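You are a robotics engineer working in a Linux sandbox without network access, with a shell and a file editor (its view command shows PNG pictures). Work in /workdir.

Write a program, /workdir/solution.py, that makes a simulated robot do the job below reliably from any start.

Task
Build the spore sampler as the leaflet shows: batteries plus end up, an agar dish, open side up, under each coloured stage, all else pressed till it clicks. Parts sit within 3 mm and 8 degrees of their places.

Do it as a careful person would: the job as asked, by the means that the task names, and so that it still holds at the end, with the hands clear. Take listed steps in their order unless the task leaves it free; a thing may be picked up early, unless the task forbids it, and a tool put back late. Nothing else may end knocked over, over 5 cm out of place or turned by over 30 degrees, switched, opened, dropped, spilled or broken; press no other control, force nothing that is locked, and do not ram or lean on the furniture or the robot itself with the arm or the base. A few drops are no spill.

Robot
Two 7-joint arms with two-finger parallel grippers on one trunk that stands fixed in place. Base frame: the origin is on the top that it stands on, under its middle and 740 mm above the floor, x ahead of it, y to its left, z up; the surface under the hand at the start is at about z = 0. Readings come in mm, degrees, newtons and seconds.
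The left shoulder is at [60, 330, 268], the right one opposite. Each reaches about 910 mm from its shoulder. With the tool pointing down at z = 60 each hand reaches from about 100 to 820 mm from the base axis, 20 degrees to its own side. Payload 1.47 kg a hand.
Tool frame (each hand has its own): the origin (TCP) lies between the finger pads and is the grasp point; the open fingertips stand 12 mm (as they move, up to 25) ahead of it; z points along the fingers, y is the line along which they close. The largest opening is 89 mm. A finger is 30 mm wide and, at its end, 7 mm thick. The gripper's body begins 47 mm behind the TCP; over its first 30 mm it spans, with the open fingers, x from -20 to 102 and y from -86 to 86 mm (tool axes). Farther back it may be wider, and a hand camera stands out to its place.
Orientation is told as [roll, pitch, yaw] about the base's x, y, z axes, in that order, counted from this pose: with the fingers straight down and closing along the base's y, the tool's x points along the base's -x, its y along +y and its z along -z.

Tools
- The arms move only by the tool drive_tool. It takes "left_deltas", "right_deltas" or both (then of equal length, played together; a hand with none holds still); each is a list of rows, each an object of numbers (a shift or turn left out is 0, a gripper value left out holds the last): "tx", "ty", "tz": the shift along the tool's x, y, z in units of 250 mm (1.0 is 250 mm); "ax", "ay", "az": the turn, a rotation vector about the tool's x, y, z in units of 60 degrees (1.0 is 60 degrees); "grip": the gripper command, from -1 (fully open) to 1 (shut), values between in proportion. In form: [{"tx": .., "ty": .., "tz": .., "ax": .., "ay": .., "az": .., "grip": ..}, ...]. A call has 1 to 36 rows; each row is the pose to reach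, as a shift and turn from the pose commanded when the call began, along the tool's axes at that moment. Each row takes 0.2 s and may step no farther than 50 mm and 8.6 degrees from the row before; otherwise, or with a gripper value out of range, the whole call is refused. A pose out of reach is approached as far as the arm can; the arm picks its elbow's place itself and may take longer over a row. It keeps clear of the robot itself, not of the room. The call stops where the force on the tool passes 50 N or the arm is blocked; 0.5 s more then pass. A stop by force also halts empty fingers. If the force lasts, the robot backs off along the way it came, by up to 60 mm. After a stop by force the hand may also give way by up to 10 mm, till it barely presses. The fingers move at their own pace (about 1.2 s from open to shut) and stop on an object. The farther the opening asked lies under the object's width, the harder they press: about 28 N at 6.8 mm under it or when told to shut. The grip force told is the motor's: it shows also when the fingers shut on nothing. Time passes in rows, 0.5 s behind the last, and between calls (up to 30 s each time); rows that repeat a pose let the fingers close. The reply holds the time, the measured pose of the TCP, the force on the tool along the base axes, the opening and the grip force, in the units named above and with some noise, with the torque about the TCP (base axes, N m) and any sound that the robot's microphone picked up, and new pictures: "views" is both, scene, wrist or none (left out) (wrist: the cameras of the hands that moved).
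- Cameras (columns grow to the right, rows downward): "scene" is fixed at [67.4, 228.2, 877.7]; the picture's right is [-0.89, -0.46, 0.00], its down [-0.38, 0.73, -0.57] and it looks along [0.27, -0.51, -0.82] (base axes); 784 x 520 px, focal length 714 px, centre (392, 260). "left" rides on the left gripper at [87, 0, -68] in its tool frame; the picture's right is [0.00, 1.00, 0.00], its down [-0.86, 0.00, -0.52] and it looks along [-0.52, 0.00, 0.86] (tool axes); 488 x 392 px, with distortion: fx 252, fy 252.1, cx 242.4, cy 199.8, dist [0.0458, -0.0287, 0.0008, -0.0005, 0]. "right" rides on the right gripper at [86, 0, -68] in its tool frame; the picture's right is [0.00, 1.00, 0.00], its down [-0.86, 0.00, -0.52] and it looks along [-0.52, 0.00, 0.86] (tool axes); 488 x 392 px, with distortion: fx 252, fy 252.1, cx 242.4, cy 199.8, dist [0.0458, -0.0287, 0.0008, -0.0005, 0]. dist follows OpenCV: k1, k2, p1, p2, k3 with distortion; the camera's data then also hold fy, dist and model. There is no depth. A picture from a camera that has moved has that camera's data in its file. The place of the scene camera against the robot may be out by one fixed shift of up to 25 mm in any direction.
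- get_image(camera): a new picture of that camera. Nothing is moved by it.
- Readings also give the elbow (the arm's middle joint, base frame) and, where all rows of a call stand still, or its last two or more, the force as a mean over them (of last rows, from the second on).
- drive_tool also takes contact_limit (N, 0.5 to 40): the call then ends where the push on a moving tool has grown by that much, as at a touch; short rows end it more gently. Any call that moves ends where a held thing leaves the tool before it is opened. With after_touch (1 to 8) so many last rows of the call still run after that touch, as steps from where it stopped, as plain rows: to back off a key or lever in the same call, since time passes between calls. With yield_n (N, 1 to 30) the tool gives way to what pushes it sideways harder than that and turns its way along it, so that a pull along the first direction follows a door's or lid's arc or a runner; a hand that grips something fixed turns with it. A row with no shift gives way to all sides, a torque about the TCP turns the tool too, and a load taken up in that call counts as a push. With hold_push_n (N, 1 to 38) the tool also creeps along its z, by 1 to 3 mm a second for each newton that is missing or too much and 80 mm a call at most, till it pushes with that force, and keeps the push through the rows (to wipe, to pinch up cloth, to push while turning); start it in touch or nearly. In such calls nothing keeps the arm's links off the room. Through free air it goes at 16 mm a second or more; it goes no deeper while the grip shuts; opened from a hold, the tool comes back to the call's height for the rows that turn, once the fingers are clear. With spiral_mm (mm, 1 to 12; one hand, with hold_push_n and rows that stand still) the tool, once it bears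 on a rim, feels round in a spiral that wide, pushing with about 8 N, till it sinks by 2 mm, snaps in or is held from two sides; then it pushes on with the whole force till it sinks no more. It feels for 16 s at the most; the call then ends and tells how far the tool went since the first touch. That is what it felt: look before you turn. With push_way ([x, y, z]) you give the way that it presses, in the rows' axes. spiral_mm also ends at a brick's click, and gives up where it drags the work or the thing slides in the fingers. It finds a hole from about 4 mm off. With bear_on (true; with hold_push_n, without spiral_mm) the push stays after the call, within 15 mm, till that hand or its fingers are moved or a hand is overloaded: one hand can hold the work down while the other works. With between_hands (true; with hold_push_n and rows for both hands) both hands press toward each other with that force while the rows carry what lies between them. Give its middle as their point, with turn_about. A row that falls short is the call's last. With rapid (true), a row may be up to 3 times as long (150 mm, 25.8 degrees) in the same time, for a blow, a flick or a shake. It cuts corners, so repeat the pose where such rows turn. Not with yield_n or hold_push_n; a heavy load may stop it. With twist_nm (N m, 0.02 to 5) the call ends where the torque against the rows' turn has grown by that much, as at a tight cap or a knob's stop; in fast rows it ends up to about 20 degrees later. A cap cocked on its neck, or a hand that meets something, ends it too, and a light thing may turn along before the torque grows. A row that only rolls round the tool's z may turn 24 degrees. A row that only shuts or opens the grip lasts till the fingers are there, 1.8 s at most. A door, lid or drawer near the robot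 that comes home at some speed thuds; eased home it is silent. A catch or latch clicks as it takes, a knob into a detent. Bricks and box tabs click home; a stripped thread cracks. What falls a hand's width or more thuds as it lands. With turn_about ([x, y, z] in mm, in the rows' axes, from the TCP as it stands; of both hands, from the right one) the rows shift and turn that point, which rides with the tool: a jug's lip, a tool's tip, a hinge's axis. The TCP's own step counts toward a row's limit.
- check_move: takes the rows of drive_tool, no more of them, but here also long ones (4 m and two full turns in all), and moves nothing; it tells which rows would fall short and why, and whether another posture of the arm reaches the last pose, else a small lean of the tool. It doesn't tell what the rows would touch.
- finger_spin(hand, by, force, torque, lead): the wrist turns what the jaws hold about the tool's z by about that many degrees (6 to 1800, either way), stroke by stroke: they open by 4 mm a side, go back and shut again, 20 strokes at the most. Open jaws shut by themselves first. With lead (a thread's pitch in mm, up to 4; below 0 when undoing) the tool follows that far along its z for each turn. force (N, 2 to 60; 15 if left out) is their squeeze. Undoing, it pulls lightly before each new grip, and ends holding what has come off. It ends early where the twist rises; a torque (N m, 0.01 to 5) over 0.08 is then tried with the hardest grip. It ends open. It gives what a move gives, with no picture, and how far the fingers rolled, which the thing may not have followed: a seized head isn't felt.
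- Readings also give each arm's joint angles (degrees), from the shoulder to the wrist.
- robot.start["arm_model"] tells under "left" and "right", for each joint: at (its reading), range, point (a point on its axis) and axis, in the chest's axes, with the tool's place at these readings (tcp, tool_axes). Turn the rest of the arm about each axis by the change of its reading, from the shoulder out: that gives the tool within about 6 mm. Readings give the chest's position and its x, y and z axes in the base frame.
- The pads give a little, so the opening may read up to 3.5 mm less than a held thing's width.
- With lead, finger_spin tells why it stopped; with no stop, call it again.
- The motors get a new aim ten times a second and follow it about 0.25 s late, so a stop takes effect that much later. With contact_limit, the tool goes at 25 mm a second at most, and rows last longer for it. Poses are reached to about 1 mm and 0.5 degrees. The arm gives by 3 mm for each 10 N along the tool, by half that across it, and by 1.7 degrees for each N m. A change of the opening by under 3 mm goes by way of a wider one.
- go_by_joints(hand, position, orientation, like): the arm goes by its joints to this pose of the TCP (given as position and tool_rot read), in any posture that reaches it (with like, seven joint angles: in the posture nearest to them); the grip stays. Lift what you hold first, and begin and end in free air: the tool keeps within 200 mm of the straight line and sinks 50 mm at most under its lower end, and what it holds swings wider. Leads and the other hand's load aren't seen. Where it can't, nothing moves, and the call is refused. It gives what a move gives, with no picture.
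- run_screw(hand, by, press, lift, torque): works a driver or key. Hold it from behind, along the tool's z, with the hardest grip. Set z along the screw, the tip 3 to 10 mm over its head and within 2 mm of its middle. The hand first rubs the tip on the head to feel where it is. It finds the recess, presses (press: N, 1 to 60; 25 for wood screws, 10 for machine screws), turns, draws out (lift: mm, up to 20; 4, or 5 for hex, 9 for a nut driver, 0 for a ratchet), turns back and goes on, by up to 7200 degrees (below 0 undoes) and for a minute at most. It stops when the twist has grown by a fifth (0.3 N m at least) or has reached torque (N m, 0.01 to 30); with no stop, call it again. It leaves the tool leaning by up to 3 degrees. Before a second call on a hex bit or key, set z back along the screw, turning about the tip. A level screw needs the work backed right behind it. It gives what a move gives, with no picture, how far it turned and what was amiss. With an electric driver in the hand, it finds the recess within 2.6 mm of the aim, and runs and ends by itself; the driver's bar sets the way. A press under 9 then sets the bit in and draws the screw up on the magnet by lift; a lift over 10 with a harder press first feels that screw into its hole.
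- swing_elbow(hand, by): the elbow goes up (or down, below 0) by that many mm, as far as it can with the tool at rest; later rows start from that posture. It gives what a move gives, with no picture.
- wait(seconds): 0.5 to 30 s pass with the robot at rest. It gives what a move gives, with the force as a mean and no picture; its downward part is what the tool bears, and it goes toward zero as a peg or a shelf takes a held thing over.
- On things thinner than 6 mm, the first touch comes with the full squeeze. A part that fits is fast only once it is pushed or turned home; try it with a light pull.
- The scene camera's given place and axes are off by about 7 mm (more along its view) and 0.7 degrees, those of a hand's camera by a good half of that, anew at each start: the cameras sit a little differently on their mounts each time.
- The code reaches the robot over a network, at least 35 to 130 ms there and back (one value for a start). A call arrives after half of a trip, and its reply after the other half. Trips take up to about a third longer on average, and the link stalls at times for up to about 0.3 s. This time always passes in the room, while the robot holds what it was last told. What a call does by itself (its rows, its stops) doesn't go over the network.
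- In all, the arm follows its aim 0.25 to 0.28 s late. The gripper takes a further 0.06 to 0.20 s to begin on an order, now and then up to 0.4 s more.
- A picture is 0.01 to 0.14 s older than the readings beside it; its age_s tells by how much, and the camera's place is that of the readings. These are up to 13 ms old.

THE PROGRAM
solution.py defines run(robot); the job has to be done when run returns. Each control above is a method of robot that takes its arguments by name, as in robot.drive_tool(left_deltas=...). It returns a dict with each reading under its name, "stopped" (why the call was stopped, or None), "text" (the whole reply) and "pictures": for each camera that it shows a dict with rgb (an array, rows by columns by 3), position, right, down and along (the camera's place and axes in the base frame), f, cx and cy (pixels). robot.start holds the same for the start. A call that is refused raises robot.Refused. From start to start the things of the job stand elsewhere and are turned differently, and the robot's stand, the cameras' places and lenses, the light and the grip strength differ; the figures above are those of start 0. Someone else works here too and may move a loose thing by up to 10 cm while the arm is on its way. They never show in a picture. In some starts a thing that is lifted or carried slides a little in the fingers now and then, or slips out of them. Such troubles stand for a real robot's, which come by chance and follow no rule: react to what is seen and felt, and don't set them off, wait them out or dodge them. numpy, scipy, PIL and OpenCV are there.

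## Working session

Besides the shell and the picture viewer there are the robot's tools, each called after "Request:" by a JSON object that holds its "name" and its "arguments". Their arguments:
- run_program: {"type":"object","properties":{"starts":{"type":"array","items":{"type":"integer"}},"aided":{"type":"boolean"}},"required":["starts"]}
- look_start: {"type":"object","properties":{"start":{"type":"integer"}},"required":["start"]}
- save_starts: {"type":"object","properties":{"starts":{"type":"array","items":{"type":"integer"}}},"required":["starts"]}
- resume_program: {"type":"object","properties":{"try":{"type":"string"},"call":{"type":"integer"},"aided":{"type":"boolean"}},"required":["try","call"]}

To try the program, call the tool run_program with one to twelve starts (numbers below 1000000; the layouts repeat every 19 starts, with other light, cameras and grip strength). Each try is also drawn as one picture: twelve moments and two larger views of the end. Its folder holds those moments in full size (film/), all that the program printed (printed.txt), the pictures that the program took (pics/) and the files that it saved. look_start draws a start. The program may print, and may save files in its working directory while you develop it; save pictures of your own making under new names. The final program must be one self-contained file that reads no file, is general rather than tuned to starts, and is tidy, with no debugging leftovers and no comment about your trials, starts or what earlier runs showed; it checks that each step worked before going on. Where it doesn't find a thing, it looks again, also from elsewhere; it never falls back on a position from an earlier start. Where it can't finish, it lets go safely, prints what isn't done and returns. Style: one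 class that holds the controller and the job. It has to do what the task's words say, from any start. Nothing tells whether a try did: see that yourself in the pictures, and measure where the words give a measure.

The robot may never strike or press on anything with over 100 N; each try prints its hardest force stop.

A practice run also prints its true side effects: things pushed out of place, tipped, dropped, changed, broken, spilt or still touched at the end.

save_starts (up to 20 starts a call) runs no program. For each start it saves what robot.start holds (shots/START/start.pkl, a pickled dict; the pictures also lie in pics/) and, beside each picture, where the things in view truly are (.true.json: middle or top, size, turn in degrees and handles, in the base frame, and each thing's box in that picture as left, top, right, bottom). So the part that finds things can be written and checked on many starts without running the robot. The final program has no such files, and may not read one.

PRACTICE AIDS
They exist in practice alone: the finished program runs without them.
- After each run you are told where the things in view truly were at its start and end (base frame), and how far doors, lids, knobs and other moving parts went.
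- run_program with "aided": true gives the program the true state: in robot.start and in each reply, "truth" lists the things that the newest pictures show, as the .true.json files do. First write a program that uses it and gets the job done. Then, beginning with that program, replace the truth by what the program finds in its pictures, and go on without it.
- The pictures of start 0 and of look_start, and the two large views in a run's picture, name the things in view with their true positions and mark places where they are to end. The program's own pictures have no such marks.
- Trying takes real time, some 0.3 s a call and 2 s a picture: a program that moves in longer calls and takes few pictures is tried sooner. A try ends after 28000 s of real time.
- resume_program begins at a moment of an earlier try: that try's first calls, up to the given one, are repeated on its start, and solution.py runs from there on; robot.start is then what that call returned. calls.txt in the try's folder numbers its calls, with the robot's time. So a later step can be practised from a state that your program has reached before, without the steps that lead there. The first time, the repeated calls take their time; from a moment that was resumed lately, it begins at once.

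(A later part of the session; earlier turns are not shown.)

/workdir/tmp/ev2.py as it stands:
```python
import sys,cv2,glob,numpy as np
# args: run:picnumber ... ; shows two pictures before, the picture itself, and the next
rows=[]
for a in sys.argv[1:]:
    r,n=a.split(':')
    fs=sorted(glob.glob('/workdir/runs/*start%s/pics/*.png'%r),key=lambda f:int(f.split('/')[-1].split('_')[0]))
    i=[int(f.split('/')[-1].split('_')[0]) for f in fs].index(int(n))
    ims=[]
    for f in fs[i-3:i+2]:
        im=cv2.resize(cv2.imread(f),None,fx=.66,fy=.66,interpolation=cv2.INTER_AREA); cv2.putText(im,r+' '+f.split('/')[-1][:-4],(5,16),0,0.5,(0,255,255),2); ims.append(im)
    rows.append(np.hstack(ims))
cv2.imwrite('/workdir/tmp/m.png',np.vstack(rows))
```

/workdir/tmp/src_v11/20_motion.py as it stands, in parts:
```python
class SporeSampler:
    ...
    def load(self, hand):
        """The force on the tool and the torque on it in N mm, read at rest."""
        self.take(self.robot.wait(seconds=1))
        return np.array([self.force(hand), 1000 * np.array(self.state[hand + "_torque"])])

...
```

View /workdir/tmp/m.png

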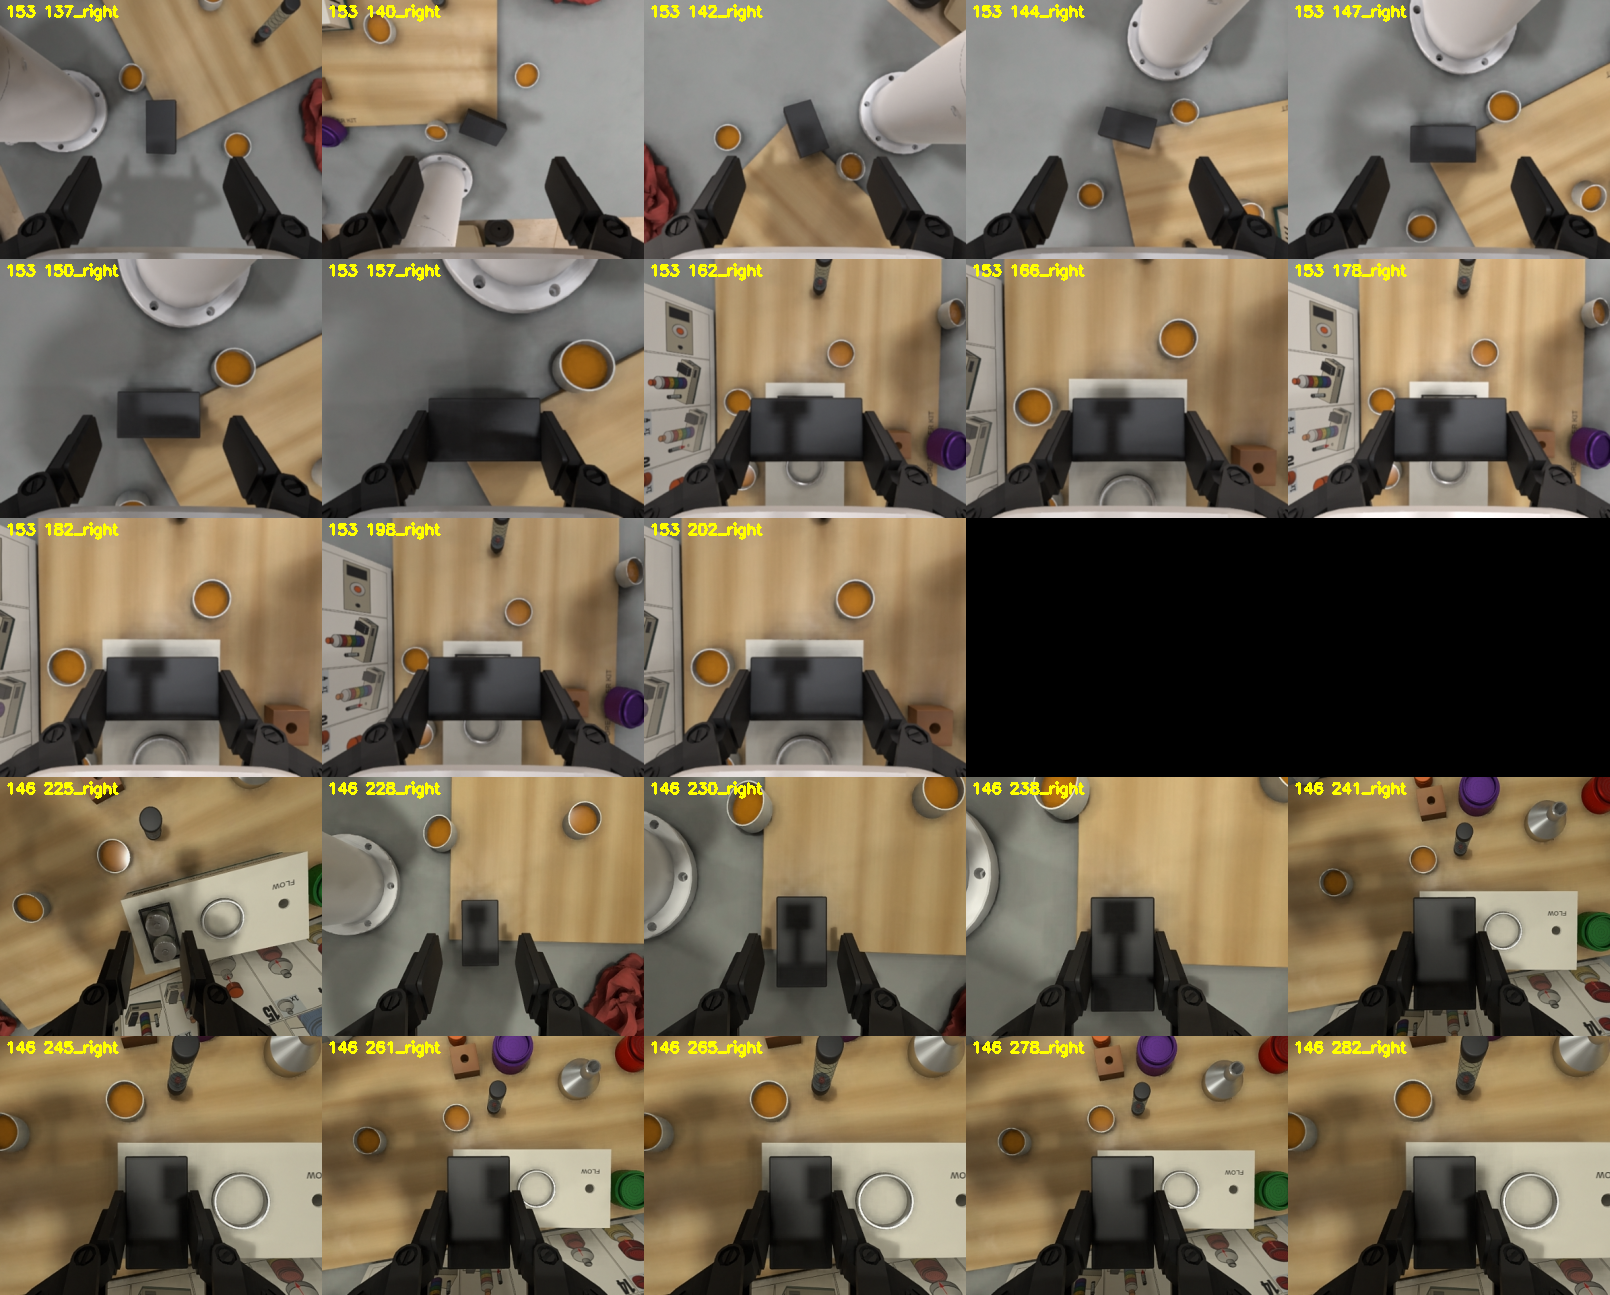

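Request:
{"name": "run_program", "arguments": {"starts": [155,156,157,158,159,160,161,2024,31337,77001,420042,908070]}}

```text
start 155: the program ran to its end; ended at 831 s after 676 calls; force stops 0; side effects: none; picture: runs/055_start155/film.png
truly, at the start (base frame, mm): sampler base middle [393.0, 20.0, 35.0], turned -90.0 degrees; agar dish middle [296.0, -174.0, 17.0], turned 6.0 degrees; agar dish middle [288.0, -111.0, 17.0], turned 89.0 degrees; agar dish middle [165.0, -244.0, 8.0], turned -160.0 degrees; agar dish middle [243.0, -237.0, 17.0], turned -44.0 degrees; agar dish middle [129.0, 63.0, 8.0], turned 178.0 degrees; sampler battery middle [504.0, 98.0, 34.0], turned 168.0 degrees; sampler battery middle [381.0, -150.0, 34.0], turned -109.0 degrees; purple jet stage middle [402.0, 195.0, 23.0], turned -18.0 degrees; blue jet stage middle [272.0, 173.0, 23.0], turned 24.0 degrees; green jet stage middle [483.0, 215.0, 23.0], turned -90.0 degrees; yellow jet stage middle [172.0, 187.0, 19.0], turned -68.0 degrees; red jet stage middle [391.0, 304.0, 23.0], turned 159.0 degrees; inlet cone middle [552.0, 307.0, 25.0], turned 163.0 degrees; dust cap middle [241.0, -30.0, 17.0], turned -121.0 degrees; flow meter middle [295.0, 39.0, 47.0], turned -15.0 degrees
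truly, at the end (base frame, mm): sampler base middle [393.0, 20.0, 35.0], turned -90.0 degrees; purple jet stage middle [393.0, 25.0, 69.0], turned -5.0 degrees; blue jet stage middle [393.0, 25.0, 91.0], turned 8.0 degrees; green jet stage middle [393.0, 25.0, 113.0], turned -91.0 degrees; yellow jet stage middle [393.0, 25.0, 135.0], turned -115.0 degrees; red jet stage middle [393.0, 25.0, 157.0], turned 113.0 degrees; inlet cone middle [393.0, 25.0, 186.0], turned 119.0 degrees; dust cap middle [393.0, 25.0, 202.0], turned -102.0 degrees; flow meter middle [393.0, 94.0, 80.0], turned 1.0 degrees; battery cover middle [393.0, -46.0, 66.0], turned -89.0 degrees
The spore sampler is built.

start 156: the program ran to its end; ended at 1017 s after 782 calls; force stops 0; side effects: none; picture: runs/055_start156/film.png
truly, at the start (base frame, mm): sampler base middle [393.0, 20.0, 35.0], turned -90.0 degrees; agar dish middle [543.0, -246.0, 12.0], turned -145.0 degrees; agar dish middle [370.0, -273.0, 17.0], turned 179.0 degrees; agar dish middle [373.0, -118.0, 17.0], turned -4.0 degrees; agar dish middle [225.0, -41.0, 17.0], turned -163.0 degrees; agar dish middle [302.0, -18.0, 17.0], turned 169.0 degrees; sampler battery middle [217.0, -194.0, 34.0], turned -13.0 degrees; sampler battery middle [189.0, -322.0, 13.0], turned 179.0 degrees; purple jet stage middle [385.0, 193.0, 23.0], turned -135.0 degrees; blue jet stage middle [468.0, 305.0, 23.0], turned -90.0 degrees; green jet stage middle [483.0, 215.0, 23.0], turned -90.0 degrees; yellow jet stage middle [378.0, 305.0, 23.0], turned -90.0 degrees; red jet stage middle [143.0, 153.0, 14.0], turned 98.0 degrees; inlet cone middle [242.0, 84.0, 29.0], turned -14.0 degrees; dust cap middle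 [248.0, -103.0, 17.0], turned -92.0 degrees; flow meter middle [325.0, -246.0, 47.0], turned 57.0 degrees
truly, at the end (base frame, mm): sampler base middle [393.0, 20.0, 35.0], turned -90.0 degrees; purple jet stage middle [393.0, 25.0, 69.0], turned -162.0 degrees; blue jet stage middle [393.0, 25.0, 91.0], turned -135.0 degrees; green jet stage middle [393.0, 25.0, 113.0], turned -120.0 degrees; yellow jet stage middle [393.0, 25.0, 135.0], turned -133.0 degrees; red jet stage middle [393.0, 25.0, 157.0], turned 70.0 degrees; inlet cone middle [393.0, 25.0, 186.0], turned -28.0 degrees; dust cap middle [393.0, 25.0, 203.0], turned -93.0 degrees; flow meter middle [393.0, 94.0, 80.0], turned 178.0 degrees; battery cover middle [393.0, -46.0, 66.0], turned -90.0 degrees
The spore sampler is built.

start 157: the program ran to its end; ended at 940 s after 746 calls; force stops 0; side effects: none; picture: runs/055_start157/film.png
truly, at the start (base frame, mm): sampler base middle [394.0, -87.0, 35.0], turned -166.0 degrees; agar dish middle [328.0, 25.0, 17.0], turned -32.0 degrees; agar dish middle [374.0, -238.0, 17.0], turned -36.0 degrees; agar dish middle [385.0, -307.0, 17.0], turned 129.0 degrees; agar dish middle [302.0, -363.0, 12.0], turned -171.0 degrees; agar dish middle [173.0, -257.0, 12.0], turned 146.0 degrees; sampler battery middle [313.0, -251.0, 34.0], turned 178.0 degrees; sampler battery middle [571.0, -301.0, 13.0], turned -99.0 degrees; purple jet stage middle [417.0, 81.0, 23.0], turned 40.0 degrees; blue jet stage middle [505.0, 246.0, 23.0], turned 85.0 degrees; green jet stage middle [483.0, 165.0, 23.0], turned -90.0 degrees; yellow jet stage middle [383.0, 174.0, 23.0], turned -33.0 degrees; red jet stage middle [178.0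, 55.0, 20.0], turned -159.0 degrees; inlet cone middle [218.0, 156.0, 29.0], turned -109.0 degrees; dust cap middle [215.0, -186.0, 17.0], turned 45.0 degrees; flow meter middle [307.0, 96.0, 47.0], turned -144.0 degrees
truly, at the end (base frame, mm): sampler base middle [394.0, -87.0, 35.0], turned -166.0 degrees; purple jet stage middle [399.0, -86.0, 69.0], turned 70.0 degrees; blue jet stage middle [399.0, -86.0, 91.0], turned 40.0 degrees; green jet stage middle [399.0, -86.0, 113.0], turned -102.0 degrees; yellow jet stage middle [399.0, -86.0, 135.0], turned -69.0 degrees; red jet stage middle [399.0, -86.0, 157.0], turned 137.0 degrees; inlet cone middle [399.0, -86.0, 186.0], turned -141.0 degrees; dust cap middle [398.0, -86.0, 203.0], turned 72.0 degrees; flow meter middle [466.0, -69.0, 80.0], turned -8.0 degrees; battery cover middle [330.0, -103.0, 66.0], turned -166.0 degrees
The spore sampler is built.

start 158: the program ran to its end; ended at 867 s after 677 calls; force stops 0; side effects: none; picture: runs/055_start158/film.png
truly, at the start (base frame, mm): sampler base middle [393.0, -130.0, 35.0], turned -90.0 degrees; agar dish middle [296.0, -406.0, 17.0], turned -113.0 degrees; agar dish middle [418.0, -413.0, 17.0], turned -26.0 degrees; agar dish middle [485.0, -182.0, 17.0], turned -149.0 degrees; agar dish middle [225.0, -342.0, 17.0], turned 172.0 degrees; agar dish middle [123.0, -79.0, 8.0], turned -96.0 degrees; sampler battery middle [303.0, -139.0, 34.0], turned 102.0 degrees; sampler battery middle [258.0, 6.0, 34.0], turned 144.0 degrees; purple jet stage middle [280.0, -202.0, 23.0], turned 75.0 degrees; blue jet stage middle [536.0, 156.0, 21.0], turned -172.0 degrees; green jet stage middle [487.0, 28.0, 23.0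], turned -176.0 degrees; yellow jet stage middle [197.0, 117.0, 23.0], turned -97.0 degrees; red jet stage middle [366.0, 26.0, 23.0], turned -27.0 degrees; inlet cone middle [165.0, -210.0, 25.0], turned 104.0 degrees; dust cap middle [381.0, 94.0, 17.0], turned 164.0 degrees; flow meter middle [304.0, -298.0, 47.0], turned 136.0 degrees
truly, at the end (base frame, mm): sampler base middle [393.0, -130.0, 35.0], turned -90.0 degrees; purple jet stage middle [393.0, -125.0, 69.0], turned 89.0 degrees; blue jet stage middle [393.0, -125.0, 91.0], turned 154.0 degrees; green jet stage middle [393.0, -125.0, 113.0], turned 167.0 degrees; yellow jet stage middle [393.0, -125.0, 135.0], turned -146.0 degrees; red jet stage middle [393.0, -125.0, 157.0], turned -43.0 degrees; inlet cone middle [393.0, -125.0, 186.0], turned 138.0 degrees; dust cap middle [393.0, -125.0, 202.0], turned 151.0 degrees; flow meter middle [393.0, -56.0, 80.0], turned 16.0 degrees; battery cover middle [392.0, -196.0, 66.0], turned -89.0 degrees
The spore sampler is built.

start 159: the program ran to its end; ended at 817 s after 691 calls; force stops 0; side effects: none; picture: runs/055_start159/film.png
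truly, at the start (base frame, mm): sampler base middle [393.0, 120.0, 35.0], turned -90.0 degrees; agar dish middle [576.0, -167.0, 8.0], turned -117.0 degrees; agar dish middle [481.0, -142.0, 17.0], turned -78.0 degrees; agar dish middle [103.0, -56.0, 8.0], turned -136.0 degrees; agar dish middle [289.0, -307.0, 8.0], turned 122.0 degrees; agar dish middle [146.0, -148.0, 8.0], turned -167.0 degrees; sampler battery middle [408.0, -42.0, 34.0], turned 159.0 degrees; sampler battery middle [413.0, -166.0, 34.0], turned 67.0 degrees; purple jet stage middle [226.0, 365.0, 23.0], turned 11.0 degrees; blue jet stage middle [492.0, 403.0, 23.0], turned 22.0 degrees; green jet stage middle [483.0, 315.0, 23.0], turned -90.0 degrees; yellow jet stage middle [381.0, 361.0, 23.0], turned 109.0 degrees; red jet stage middle [303.0, 355.0, 23.0], turned -90.0 degrees; inlet cone middle [269.0, 192.0, 29.0], turned 89.0 degrees; dust cap middle [353.0, 283.0, 17.0], turned -67.0 degrees; flow meter middle [306.0, 65.0, 47.0], turned 140.0 degrees
truly, at the end (base frame, mm): sampler base middle [393.0, 120.0, 35.0], turned -90.0 degrees; purple jet stage middle [393.0, 125.0, 69.0], turned -83.0 degrees; blue jet stage middle [393.0, 125.0, 91.0], turned -25.0 degrees; green jet stage middle [393.0, 125.0, 113.0], turned -122.0 degrees; yellow jet stage middle [393.0, 125.0, 135.0], turned 79.0 degrees; red jet stage middle [393.0, 125.0, 157.0], turned -119.0 degrees; inlet cone middle [393.0, 125.0, 186.0], turned 71.0 degrees; dust cap middle [393.0, 125.0, 202.0], turned -82.0 degrees; flow meter middle [393.0, 194.0, 80.0], turned 109.0 degrees; battery cover middle [393.0, 54.0, 66.0], turned 90.0 degrees
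The spore sampler is built.

start 160: the program ran to its end; ended at 776 s after 639 calls; force stops 0; side effects: none; picture: runs/055_start160/film.png
truly, at the start (base frame, mm): sampler base middle [393.0, -280.0, 35.0], turned -90.0 degrees; agar dish middle [486.0, -278.0, 17.0], turned 42.0 degrees; agar dish middle [478.0, -352.0, 17.0], turned 170.0 degrees; agar dish middle [202.0, -336.0, 17.0], turned 163.0 degrees; agar dish middle [292.0, -393.0, 17.0], turned -113.0 degrees; agar dish middle [180.0, -222.0, 14.0], turned -97.0 degrees; sampler battery middle [111.0, -453.0, 25.0], turned -163.0 degrees; sampler battery middle [413.0, -544.0, 34.0], turned -106.0 degrees; purple jet stage middle [403.0, -97.0, 23.0], turned 9.0 degrees; blue jet stage middle [588.0, -15.0, 14.0], turned 164.0 degrees; green jet stage middle [432.0, -11.0, 23.0], turned -89.0 degrees; yellow jet stage middle [233.0, -38.0, 23.0], turned 33.0 degrees; red jet stage middle [319.0, -70.0, 23.0], turned -5.0 degrees; inlet cone middle [196.0, -133.0, 29.0], turned -65.0 degrees; dust cap middle [300.0, -167.0, 17.0], turned 8.0 degrees; flow meter middle [309.0, -251.0, 47.0], turned 140.0 degrees
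truly, at the end (base frame, mm): sampler base middle [393.0, -280.0, 35.0], turned -90.0 degrees; agar dish middle [392.0, -275.0, 151.0], turned -52.0 degrees; purple jet stage middle [393.0, -275.0, 69.0], turned 10.0 degrees; blue jet stage middle [393.0, -275.0, 91.0], turned 147.0 degrees; green jet stage middle [393.0, -275.0, 113.0], turned -118.0 degrees; yellow jet stage middle [393.0, -275.0, 135.0], turned -12.0 degrees; red jet stage middle [393.0, -275.0, 157.0], turned -35.0 degrees; inlet cone middle [393.0, -275.0, 186.0], turned -111.0 degrees; dust cap middle [393.0, -275.0, 203.0], turned -22.0 degrees; flow meter middle [393.0, -206.0, 80.0], turned 140.0 degrees; battery cover middle [393.0, -346.0, 66.0], turned -90.0 degrees
The spore sampler is built.

start 161: the program ran to its end; ended at 828 s after 682 calls; force stops 0; side effects: none; picture: runs/055_start161/film.png
truly, at the start (base frame, mm): sampler base middle [365.0, -103.0, 35.0], turned 88.0 degrees; agar dish middle [301.0, -247.0, 17.0], turned 31.0 degrees; agar dish middle [471.0, -104.0, 17.0], turned 161.0 degrees; agar dish middle [235.0, -232.0, 17.0], turned 105.0 degrees; agar dish middle [451.0, -316.0, 17.0], turned 95.0 degrees; agar dish middle [148.0, -247.0, 8.0], turned -127.0 degrees; sampler battery middle [398.0, -266.0, 34.0], turned -70.0 degrees; sampler battery middle [104.0, -111.0, 25.0], turned -163.0 degrees; purple jet stage middle [470.0, 8.0, 23.0], turned 107.0 degrees; blue jet stage middle [468.0, 205.0, 23.0], turned -90.0 degrees; green jet stage middle [176.0, 140.0, 20.0], turned 174.0 degrees; yellow jet stage middle [388.0, 195.0, 23.0], turned -73.0 degrees; red jet stage middle [303.0, 155.0, 23.0], turned -90.0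 degrees; inlet cone middle [316.0, 62.0, 29.0], turned -10.0 degrees; dust cap middle [219.0, -93.0, 17.0], turned -3.0 degrees; flow meter middle [454.0, 84.0, 47.0], turned 147.0 degrees
truly, at the end (base frame, mm): sampler base middle [365.0, -103.0, 35.0], turned 88.0 degrees; purple jet stage middle [365.0, -108.0, 69.0], turned 105.0 degrees; blue jet stage middle [365.0, -108.0, 91.0], turned -121.0 degrees; green jet stage middle [365.0, -108.0, 113.0], turned 116.0 degrees; yellow jet stage middle [365.0, -108.0, 135.0], turned -89.0 degrees; red jet stage middle [365.0, -108.0, 157.0], turned -105.0 degrees; inlet cone middle [365.0, -108.0, 186.0], turned -13.0 degrees; dust cap middle [365.0, -108.0, 202.0], turned 9.0 degrees; flow meter middle [363.0, -177.0, 80.0], turned 85.0 degrees; battery cover middle [367.0, -37.0, 66.0], turned 88.0 degrees
The spore sampler is built.

start 2024: the program ran to its end; ended at 904 s after 696 calls; force stops 0; side effects: none; picture: runs/055_start2024/film.png
truly, at the start (base frame, mm): sampler base middle [393.0, -180.0, 35.0], turned -90.0 degrees; agar dish middle [344.0, -550.0, 8.0], turned -88.0 degrees; agar dish middle [459.0, -366.0, 17.0], turned -94.0 degrees; agar dish middle [225.0, -376.0, 17.0], turned -141.0 degrees; agar dish middle [492.0, -272.0, 17.0], turned 163.0 degrees; sampler battery middle [281.0, -315.0, 34.0], turned -178.0 degrees; sampler battery middle [394.0, -460.0, 34.0], turned 18.0 degrees; purple jet stage middle [397.0, -12.0, 23.0], turned -126.0 degrees; blue jet stage middle [468.0, 105.0, 23.0], turned -90.0 degrees; green jet stage middle [260.0, -114.0, 23.0], turned 112.0 degrees; yellow jet stage middle [378.0, 105.0, 23.0], turned -90.0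 degrees; red jet stage middle [158.0, -160.0, 14.0], turned -67.0 degrees; inlet cone middle [175.0, 45.0, 26.0], turned -131.0 degrees; dust cap middle [191.0, -230.0, 17.0], turned 69.0 degrees; flow meter middle [155.0, -27.0, 38.0], turned -58.0 degrees; battery cover middle [373.0, -374.0, 20.0], turned 65.0 degrees
truly, at the end (base frame, mm): sampler base middle [393.0, -180.0, 35.0], turned -90.0 degrees; purple jet stage middle [393.0, -175.0, 69.0], turned -142.0 degrees; blue jet stage middle [393.0, -175.0, 91.0], turned -108.0 degrees; green jet stage middle [393.0, -175.0, 113.0], turned 127.0 degrees; yellow jet stage middle [393.0, -175.0, 135.0], turned -119.0 degrees; red jet stage middle [393.0, -175.0, 157.0], turned -36.0 degrees; inlet cone middle [393.0, -175.0, 186.0], turned -88.0 degrees; dust cap middle [393.0, -175.0, 202.0], turned 87.0 degrees; flow meter middle [393.0, -106.0, 80.0], turned 139.0 degrees; battery cover middle [393.0, -246.0, 66.0], turned 90.0 degrees
The spore sampler is built.

start 31337: the program ran to its end; ended at 963 s after 745 calls; force stops 0; side effects: none; picture: runs/055_start31337/film.png
truly, at the start (base frame, mm): sampler base middle [393.0, -130.0, 35.0], turned -90.0 degrees; agar dish middle [296.0, -406.0, 17.0], turned -113.0 degrees; agar dish middle [418.0, -413.0, 17.0], turned -26.0 degrees; agar dish middle [485.0, -182.0, 17.0], turned -149.0 degrees; agar dish middle [225.0, -342.0, 17.0], turned 172.0 degrees; agar dish middle [123.0, -79.0, 8.0], turned -96.0 degrees; sampler battery middle [303.0, -139.0, 34.0], turned 102.0 degrees; sampler battery middle [258.0, 6.0, 34.0], turned 144.0 degrees; purple jet stage middle [280.0, -202.0, 23.0], turned 75.0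 degrees; blue jet stage middle [536.0, 156.0, 21.0], turned -172.0 degrees; green jet stage middle [487.0, 28.0, 23.0], turned -176.0 degrees; yellow jet stage middle [197.0, 117.0, 23.0], turned -97.0 degrees; red jet stage middle [366.0, 26.0, 23.0], turned -27.0 degrees; inlet cone middle [165.0, -210.0, 25.0], turned 104.0 degrees; dust cap middle [381.0, 94.0, 17.0], turned 164.0 degrees; flow meter middle [304.0, -298.0, 47.0], turned 136.0 degrees
truly, at the end (base frame, mm): sampler base middle [393.0, -130.0, 35.0], turned -90.0 degrees; purple jet stage middle [393.0, -125.0, 69.0], turned 89.0 degrees; blue jet stage middle [393.0, -125.0, 91.0], turned 156.0 degrees; green jet stage middle [393.0, -125.0, 113.0], turned 173.0 degrees; yellow jet stage middle [393.0, -125.0, 135.0], turned -143.0 degrees; red jet stage middle [393.0, -125.0, 157.0], turned -40.0 degrees; inlet cone middle [393.0, -125.0, 186.0], turned 149.0 degrees; dust cap middle [393.0, -125.0, 203.0], turned 143.0 degrees; flow meter middle [393.0, -56.0, 80.0], turned -154.0 degrees; battery cover middle [393.0, -196.0, 66.0], turned -90.0 degrees
The spore sampler is built.

start 77001: the program ran to its end; ended at 1147 s after 832 calls; force stops 0; side effects: none; picture: runs/055_start77001/film.png
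truly, at the start (base frame, mm): sampler base middle [451.0, -35.0, 35.0], turned -100.0 degrees; agar dish middle [337.0, -116.0, 17.0], turned -177.0 degrees; agar dish middle [126.0, -115.0, 8.0], turned 4.0 degrees; agar dish middle [177.0, -265.0, 13.0], turned -176.0 degrees; agar dish middle [348.0, -247.0, 17.0], turned 64.0 degrees; agar dish middle [595.0, -374.0, 8.0], turned 80.0 degrees; sampler battery middle [150.0, 52.0, 13.0], turned 89.0 degrees; sampler battery middle [312.0, -482.0, 25.0], turned 161.0 degrees; purple jet stage middle [256.0, -21.0, 23.0], turned 32.0 degrees; blue jet stage middle [536.0, 195.0, 21.0], turned -176.0 degrees; green jet stage middle [483.0, 115.0, 23.0], turned -90.0 degrees; yellow jet stage middle [378.0, 205.0, 23.0], turned -90.0 degrees; red jet stage middle [284.0, 164.0, 23.0], turned 31.0 degrees; inlet cone middle [311.0, 71.0, 29.0], turned -67.0 degrees; dust cap middle [217.0, -95.0, 17.0], turned 13.0 degrees; flow meter middle [332.0, -61.0, 47.0], turned 117.0 degrees
truly, at the end (base frame, mm): sampler base middle [451.0, -35.0, 35.0], turned -100.0 degrees; purple jet stage middle [452.0, -30.0, 69.0], turned 6.0 degrees; blue jet stage middle [452.0, -30.0, 91.0], turned 161.0 degrees; green jet stage middle [452.0, -30.0, 113.0], turned -99.0 degrees; yellow jet stage middle [452.0, -30.0, 135.0], turned -147.0 degrees; red jet stage middle [452.0, -30.0, 157.0], turned 9.0 degrees; inlet cone middle [452.0, -30.0, 186.0], turned -92.0 degrees; dust cap middle [452.0, -30.0, 203.0], turned 47.0 degrees; flow meter middle [464.0, 38.0, 80.0], turned -43.0 degrees; battery cover middle [440.0, -100.0, 66.0], turned 80.0 degrees
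The spore sampler is built.

start 420042: the program ran to its end; ended at 858 s after 715 calls; force stops 0; side effects: none; picture: runs/055_start420042/film.png
truly, at the start (base frame, mm): sampler base middle [365.0, -103.0, 35.0], turned 88.0 degrees; agar dish middle [301.0, -247.0, 17.0], turned 31.0 degrees; agar dish middle [471.0, -104.0, 17.0], turned 161.0 degrees; agar dish middle [235.0, -232.0, 17.0], turned 105.0 degrees; agar dish middle [451.0, -316.0, 17.0], turned 95.0 degrees; agar dish middle [148.0, -247.0, 8.0], turned -127.0 degrees; sampler battery middle [398.0, -266.0, 34.0], turned -70.0 degrees; purple jet stage middle [470.0, 8.0, 23.0], turned 107.0 degrees; blue jet stage middle [468.0, 205.0, 23.0], turned -90.0 degrees; yellow jet stage middle [388.0, 195.0, 23.0], turned -73.0 degrees; red jet stage middle [303.0, 155.0, 23.0], turned -90.0 degrees; inlet cone middle [316.0, 62.0, 29.0], turned -10.0 degrees; dust cap middle [219.0, -93.0, 17.0], turned -3.0 degrees; flow meter middle [454.0, 84.0, 47.0], turned 147.0 degrees; battery cover middle [260.0, -146.0, 20.0], turned 94.0 degrees; spore sampler parts board middle [358.0, -80.0, 13.0], turned -90.0 degrees
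truly, at the end (base frame, mm): sampler base middle [365.0, -103.0, 35.0], turned 88.0 degrees; purple jet stage middle [365.0, -108.0, 69.0], turned 104.0 degrees; blue jet stage middle [365.0, -108.0, 91.0], turned -122.0 degrees; green jet stage middle [365.0, -108.0, 113.0], turned 117.0 degrees; yellow jet stage middle [365.0, -108.0, 135.0], turned -90.0 degrees; red jet stage middle [365.0, -108.0, 157.0], turned -106.0 degrees; inlet cone middle [365.0, -108.0, 186.0], turned -28.0 degrees; dust cap middle [365.0, -108.0, 202.0], turned 9.0 degrees; flow meter middle [363.0, -177.0, 80.0], turned 86.0 degrees; battery cover middle [367.0, -37.0, 66.0], turned 89.0 degrees
The spore sampler is built.

start 908070: the program ran to its end; ended at 852 s after 680 calls; force stops 0; side effects: none; picture: runs/055_start908070/film.png
truly, at the start (base frame, mm): sampler base middle [393.0, 20.0, 35.0], turned -90.0 degrees; agar dish middle [296.0, -174.0, 17.0], turned 6.0 degrees; agar dish middle [288.0, -111.0, 17.0], turned 89.0 degrees; agar dish middle [165.0, -244.0, 8.0], turned -160.0 degrees; agar dish middle [243.0, -237.0, 17.0], turned -44.0 degrees; agar dish middle [129.0, 63.0, 8.0], turned 178.0 degrees; sampler battery middle [504.0, 98.0, 34.0], turned 168.0 degrees; sampler battery middle [381.0, -150.0, 34.0], turned -109.0 degrees; purple jet stage middle [402.0, 195.0, 23.0], turned -18.0 degrees; blue jet stage middle [272.0, 173.0, 23.0], turned 24.0 degrees; green jet stage middle [483.0, 215.0, 23.0], turned -90.0 degrees; yellow jet stage middle [172.0, 187.0, 19.0], turned -68.0 degrees; red jet stage middle [391.0, 304.0, 23.0], turned 159.0 degrees; inlet cone middle [552.0, 307.0, 25.0], turned 163.0 degrees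; dust cap middle [241.0, -30.0, 17.0], turned -121.0 degrees; flow meter middle [295.0, 39.0, 47.0], turned -15.0 degrees
truly, at the end (base frame, mm): sampler base middle [393.0, 20.0, 35.0], turned -90.0 degrees; purple jet stage middle [393.0, 25.0, 69.0], turned -4.0 degrees; blue jet stage middle [393.0, 25.0, 91.0], turned -7.0 degrees; green jet stage middle [393.0, 25.0, 113.0], turned -89.0 degrees; yellow jet stage middle [393.0, 25.0, 135.0], turned -106.0 degrees; red jet stage middle [393.0, 25.0, 157.0], turned 116.0 degrees; inlet cone middle [393.0, 25.0, 186.0], turned 116.0 degrees; dust cap middle [393.0, 25.0, 202.0], turned -104.0 degrees; flow meter middle [393.0, 94.0, 80.0], turned 1.0 degrees; battery cover middle [393.0, -46.0, 66.0], turned -90.0 degrees
The spore sampler is built.
```

```bash
cd /workdir; cat > tmp/hid.py <<'E'
import glob,json,numpy as np,cv2,sys
B={'143':(393,-180,-90),'144':(393,-80,-90),'145':(393,-280,-90),'146':(451,-35,-100),'147':(393,-80,-90),'148':(393,-130,-90),'149':(394,-218,80),'150':(393,-130,-90),'151':(393,-80,-90),'152':(415,-246,105),'153':(393,-130,-90),'154':(393,-80,-90),
'155':(393,20,-90),'156':(393,20,-90),'157':(394,-87,-166),'158':(393,-130,-90),'159':(393,120,-90),'160':(393,-280,-90),'161':(365,-103,88)}
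L={int(k)%19:v for k,v in B.items()}
rows=[]
for r in sorted(glob.glob('runs/%s_*'%sys.argv[1]),key=lambda r:int(r.split('start')[1])):
    s=r.split('start')[1]; x,y,t=L[int(s)%19]; t=np.radians(t); ex=np.array([np.cos(t),np.sin(t),0]); o=np.array([x,y,9.])
    fs=sorted([f for f in glob.glob(r+'/pics/*.json') if 'true' not in f and 'scene' not in f],key=lambda f:int(f.split('/')[-1].split('_')[0]))
    P=[]
    for f in fs:
        d=json.load(open(f)); p=np.array(d['position']); R=np.array([d['right'],d['down'],d['along']])
        P.append((f,d,p,R))
    def crop(k,pt,half):
        f,d,p,R=P[k]; c=R@(pt-p); u,v=d['cx']+d['f']*c[0]/c[2],d['cy']+d['f']*c[1]/c[2]; h=d['f']*half/c[2]
        M=np.array([[2*h/128,0,u-h],[0,2*h/128,v-h]])
        return cv2.warpAffine(cv2.imread(f[:-5]+'.png'),M,(128,128),flags=cv2.WARP_INVERSE_MAP|cv2.INTER_CUBIC)
    ims=[]
    for k in range(2,len(P)):
        a,b,c=P[k-2][2],P[k-1][2],P[k][2]
        if np.linalg.norm((a-b)[:2])<25 and np.linalg.norm((c-b)[:2])<12 and a[2]-b[2]>25 and 5<c[2]-b[2]<62 and a[2]-c[2]>8:
            R=P[k][3]; tz=.855*R[2]-.518*R[1]; tx=-.518*R[2]-.855*R[1]; tcp=c-87*tx+68*tz
            if len(ims)<2: ims.append(crop(k,o+66*ex+(0,0,62),40))
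            else: ims.append(crop(k,o-5*ex+(0,0,56+22*min(len(ims)-2,4)),40))
    ims=ims[1:]
    print(s,len(ims)); ims=(ims+[np.zeros((128,128,3),np.uint8)]*6)[:6]
    row=np.hstack(ims); cv2.putText(row,s,(2,12),0,0.45,(0,255,255),1); rows.append(row)
cv2.imwrite('tmp/%s.png'%sys.argv[2],np.hstack([np.vstack(rows[:6]),np.vstack(rows[6:])]))
E
python3 tmp/hid.py 054 m1 | tr '\n' ';'; python3 tmp/hid.py 055 m2 | tr '\n' ';'; python3 -c "
import cv2,numpy as np
cv2.imwrite('tmp/m.png',np.vstack([cv2.imread('tmp/m1.png'),cv2.imread('tmp/m2.png')]))"
cat > tmp/seeks.py <<'E'
import glob,json,numpy as np,sys
for r in sorted(glob.glob('runs/%s_*'%sys.argv[1])):
    fs=sorted(glob.glob(r+'/pics/*.json'),key=lambda f:int(f.split('/')[-1].split('_')[0]))
    out=[]
    for f in fs:
        if 'true' in f: continue
        d=json.load(open(f)); out.append((f.split('/')[-1][:-5],np.array(d['position']),np.array(d['along'])))
    hits=[p+a*(20-p[2])/a[2] for n,p,a in out]
    ev=[];i=0
    while i<len(out)-1:
        j=i
        while j+1<len(out) and np.linalg.norm(hits[j+1]-hits[i])<14 and np.linalg.norm(out[j+1][1]-out[j][1])>70 and np.degrees(np.arccos(np.clip(out[j+1][2]@out[j][2],-1,1)))>10: j+=1
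        if j-i>=2 and int(out[i][0][:3])>75: ev.append((out[i][0],hits[i][:2].round().tolist(),'prev z %.0f'%out[i-1][1][2]))
        i=j+1
    print(r[-10:],len(out),ev)
E
echo; python3 tmp/seeks.py 055
```

```text
143 6;144 6;145 6;146 6;147 6;148 6;149 6;150 6;151 6;152 6;153 6;154 6;155 6;156 6;157 6;158 6;159 6;160 6;161 6;2024 6;31337 6;77001 6;420042 6;908070 6;
5_start155 128 [('143_left', [181.0, -136.0], 'prev z 212'), ('436_left', [172.0, 188.0], 'prev z 281')]
5_start156 159 [('150_right', [187.0, -323.0], 'prev z 216'), ('346_left', [394.0, 152.0], 'prev z 102'), ('606_right', [542.0, -247.0], 'prev z 226')]
5_start157 151 [('112_right', [570.0, -302.0], 'prev z 255'), ('160_right', [480.0, -301.0], 'prev z 108'), ('231_right', [155.0, -31.0], 'prev z 214'), ('497_right', [171.0, -257.0], 'prev z 204'), ('581_right', [300.0, -363.0], 'prev z 224'), ('620_right', [176.0, 55.0], 'prev z 303')]
5_start158 128 [('148_right', [177.0, -448.0], 'prev z 212'), ('297_left', [535.0, 154.0], 'prev z 188'), ('553_right', [163.0, -210.0], 'prev z 248')]
5_start159 127 [('146_left', [162.0, 99.0], 'prev z 216'), ('253_left', [226.0, 364.0], 'prev z 79')]
5_start160 119 [('453_right', [179.0, -221.0], 'prev z 259')]
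5_start161 126 [('154_left', [259.0, -148.0], 'prev z 137'), ('364_left', [173.0, 139.0], 'prev z 260')]
_start2024 127 [('423_right', [377.0, 108.0], 'prev z 102')]
start31337 152 [('137_right', [181.0, -449.0], 'prev z 213'), ('294_left', [539.0, 156.0], 'prev z 188'), ('312_left', [536.0, 155.0], 'prev z 140'), ('331_left', [617.0, 152.0], 'prev z 255'), ('419_left', [489.0, 28.0], 'prev z 102'), ('602_right', [166.0, -211.0], 'prev z 248')]
tart420042 126 [('156_left', [261.0, -144.0], 'prev z 136'), ('359_left', [176.0, 142.0], 'prev z 260')]
start77001 176 [('125_right', [152.0, 52.0], 'prev z 349'), ('397_left', [535.0, 194.0], 'prev z 240'), ('534_right', [178.0, -265.0], 'prev z 258'), ('591_left', [453.0, -30.0], 'prev z 100'), ('603_left', [466.0, 139.0], 'prev z 225'), ('626_left', [466.0, 140.0], 'prev z 102')]
tart908070 140 [('140_left', [183.0, -138.0], 'prev z 213'), ('152_left', [177.0, -141.0], 'prev z 167'), ('166_left', [132.0, -71.0], 'prev z 259'), ('460_left', [172.0, 185.0], 'prev z 282'), ('585_left', [552.0, 305.0], 'prev z 248')]
```

View /workdir/tmp/m.png

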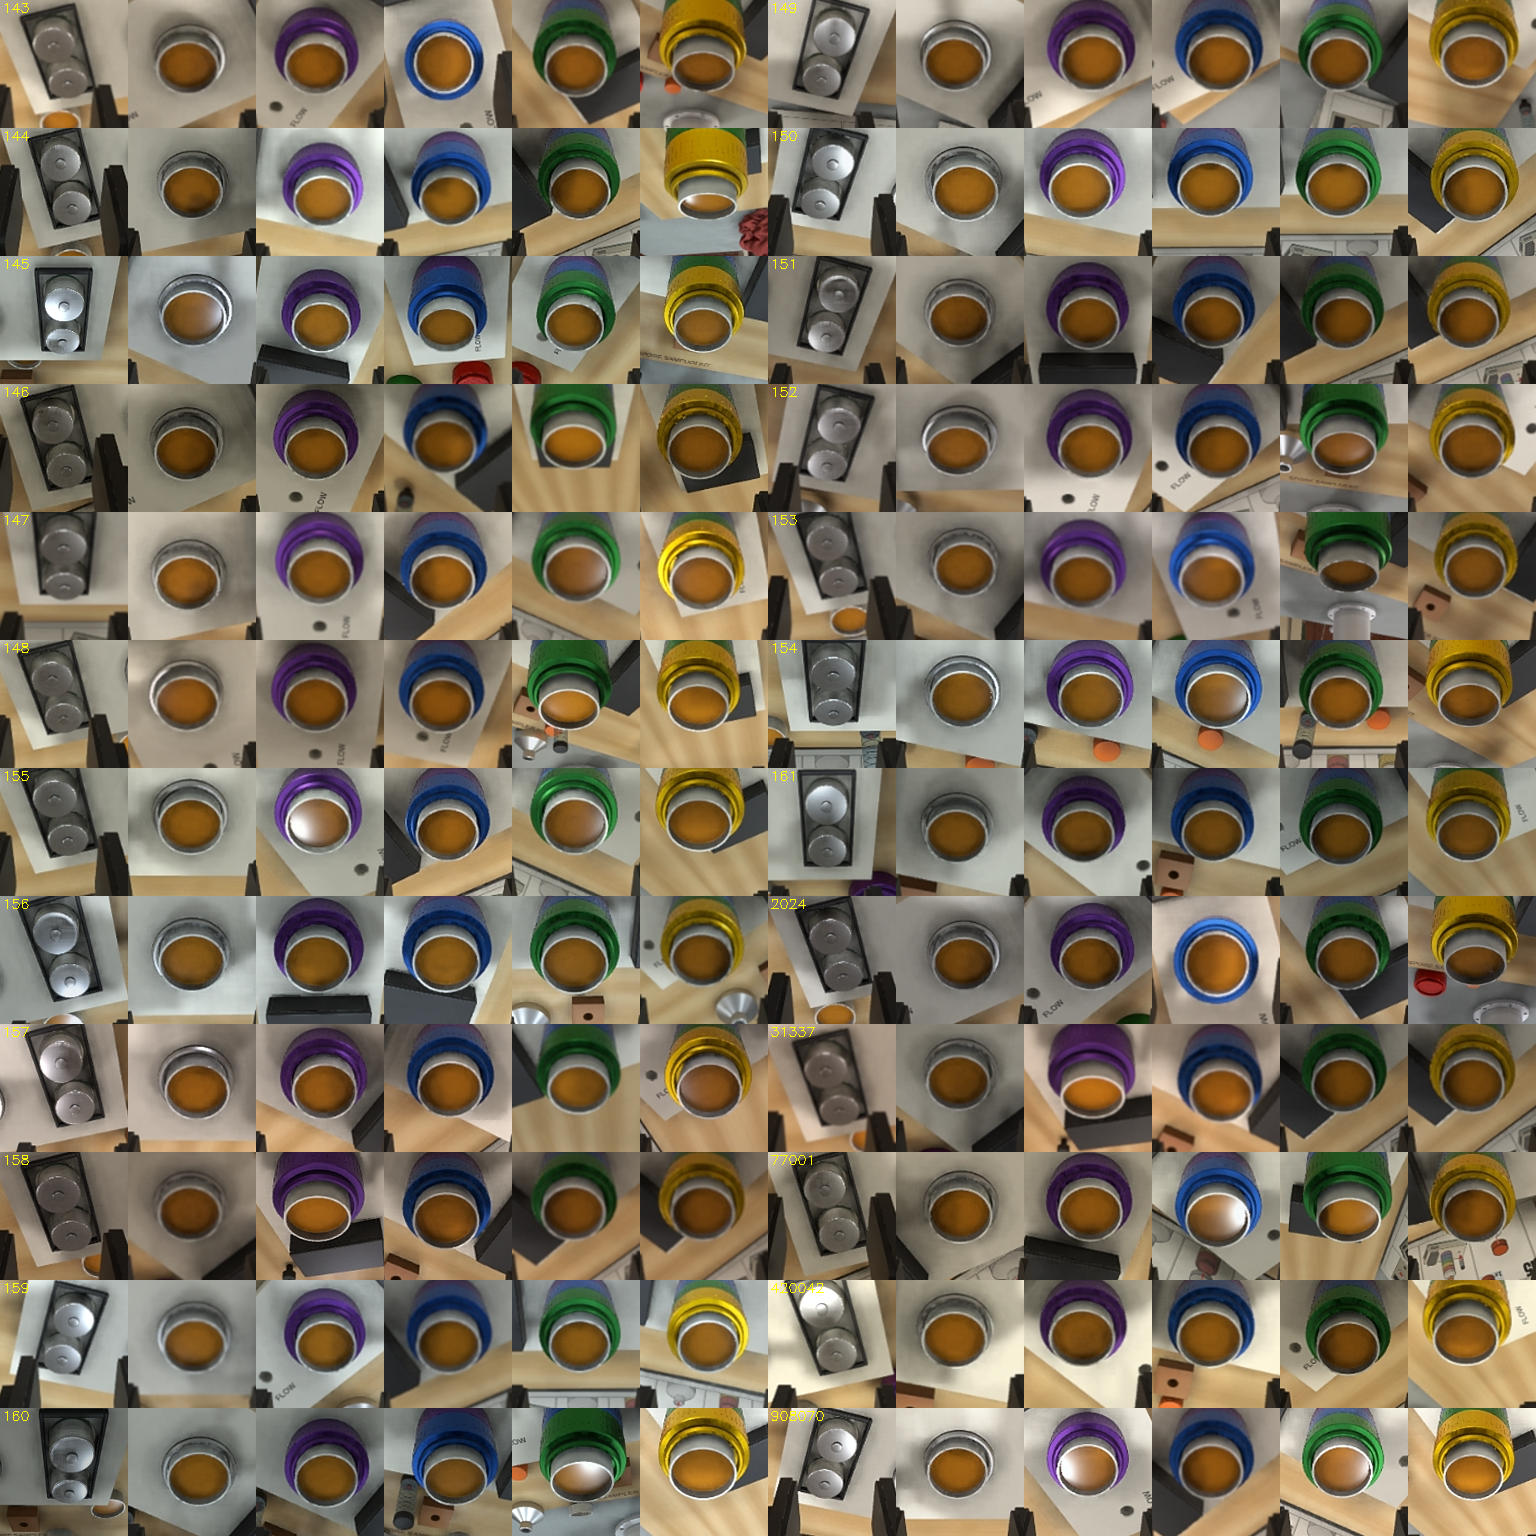

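```bash
cd /workdir; python3 tmp/ev2.py 156:346 157:160 159:253 2024:423 31337:312 31337:419; cp tmp/m.png tmp/m1.png; python3 tmp/ev2.py 77001:591 77001:626 161:154 420042:156 908070:152; cp tmp/m.png tmp/m2.png
```

```text
(no output)
```

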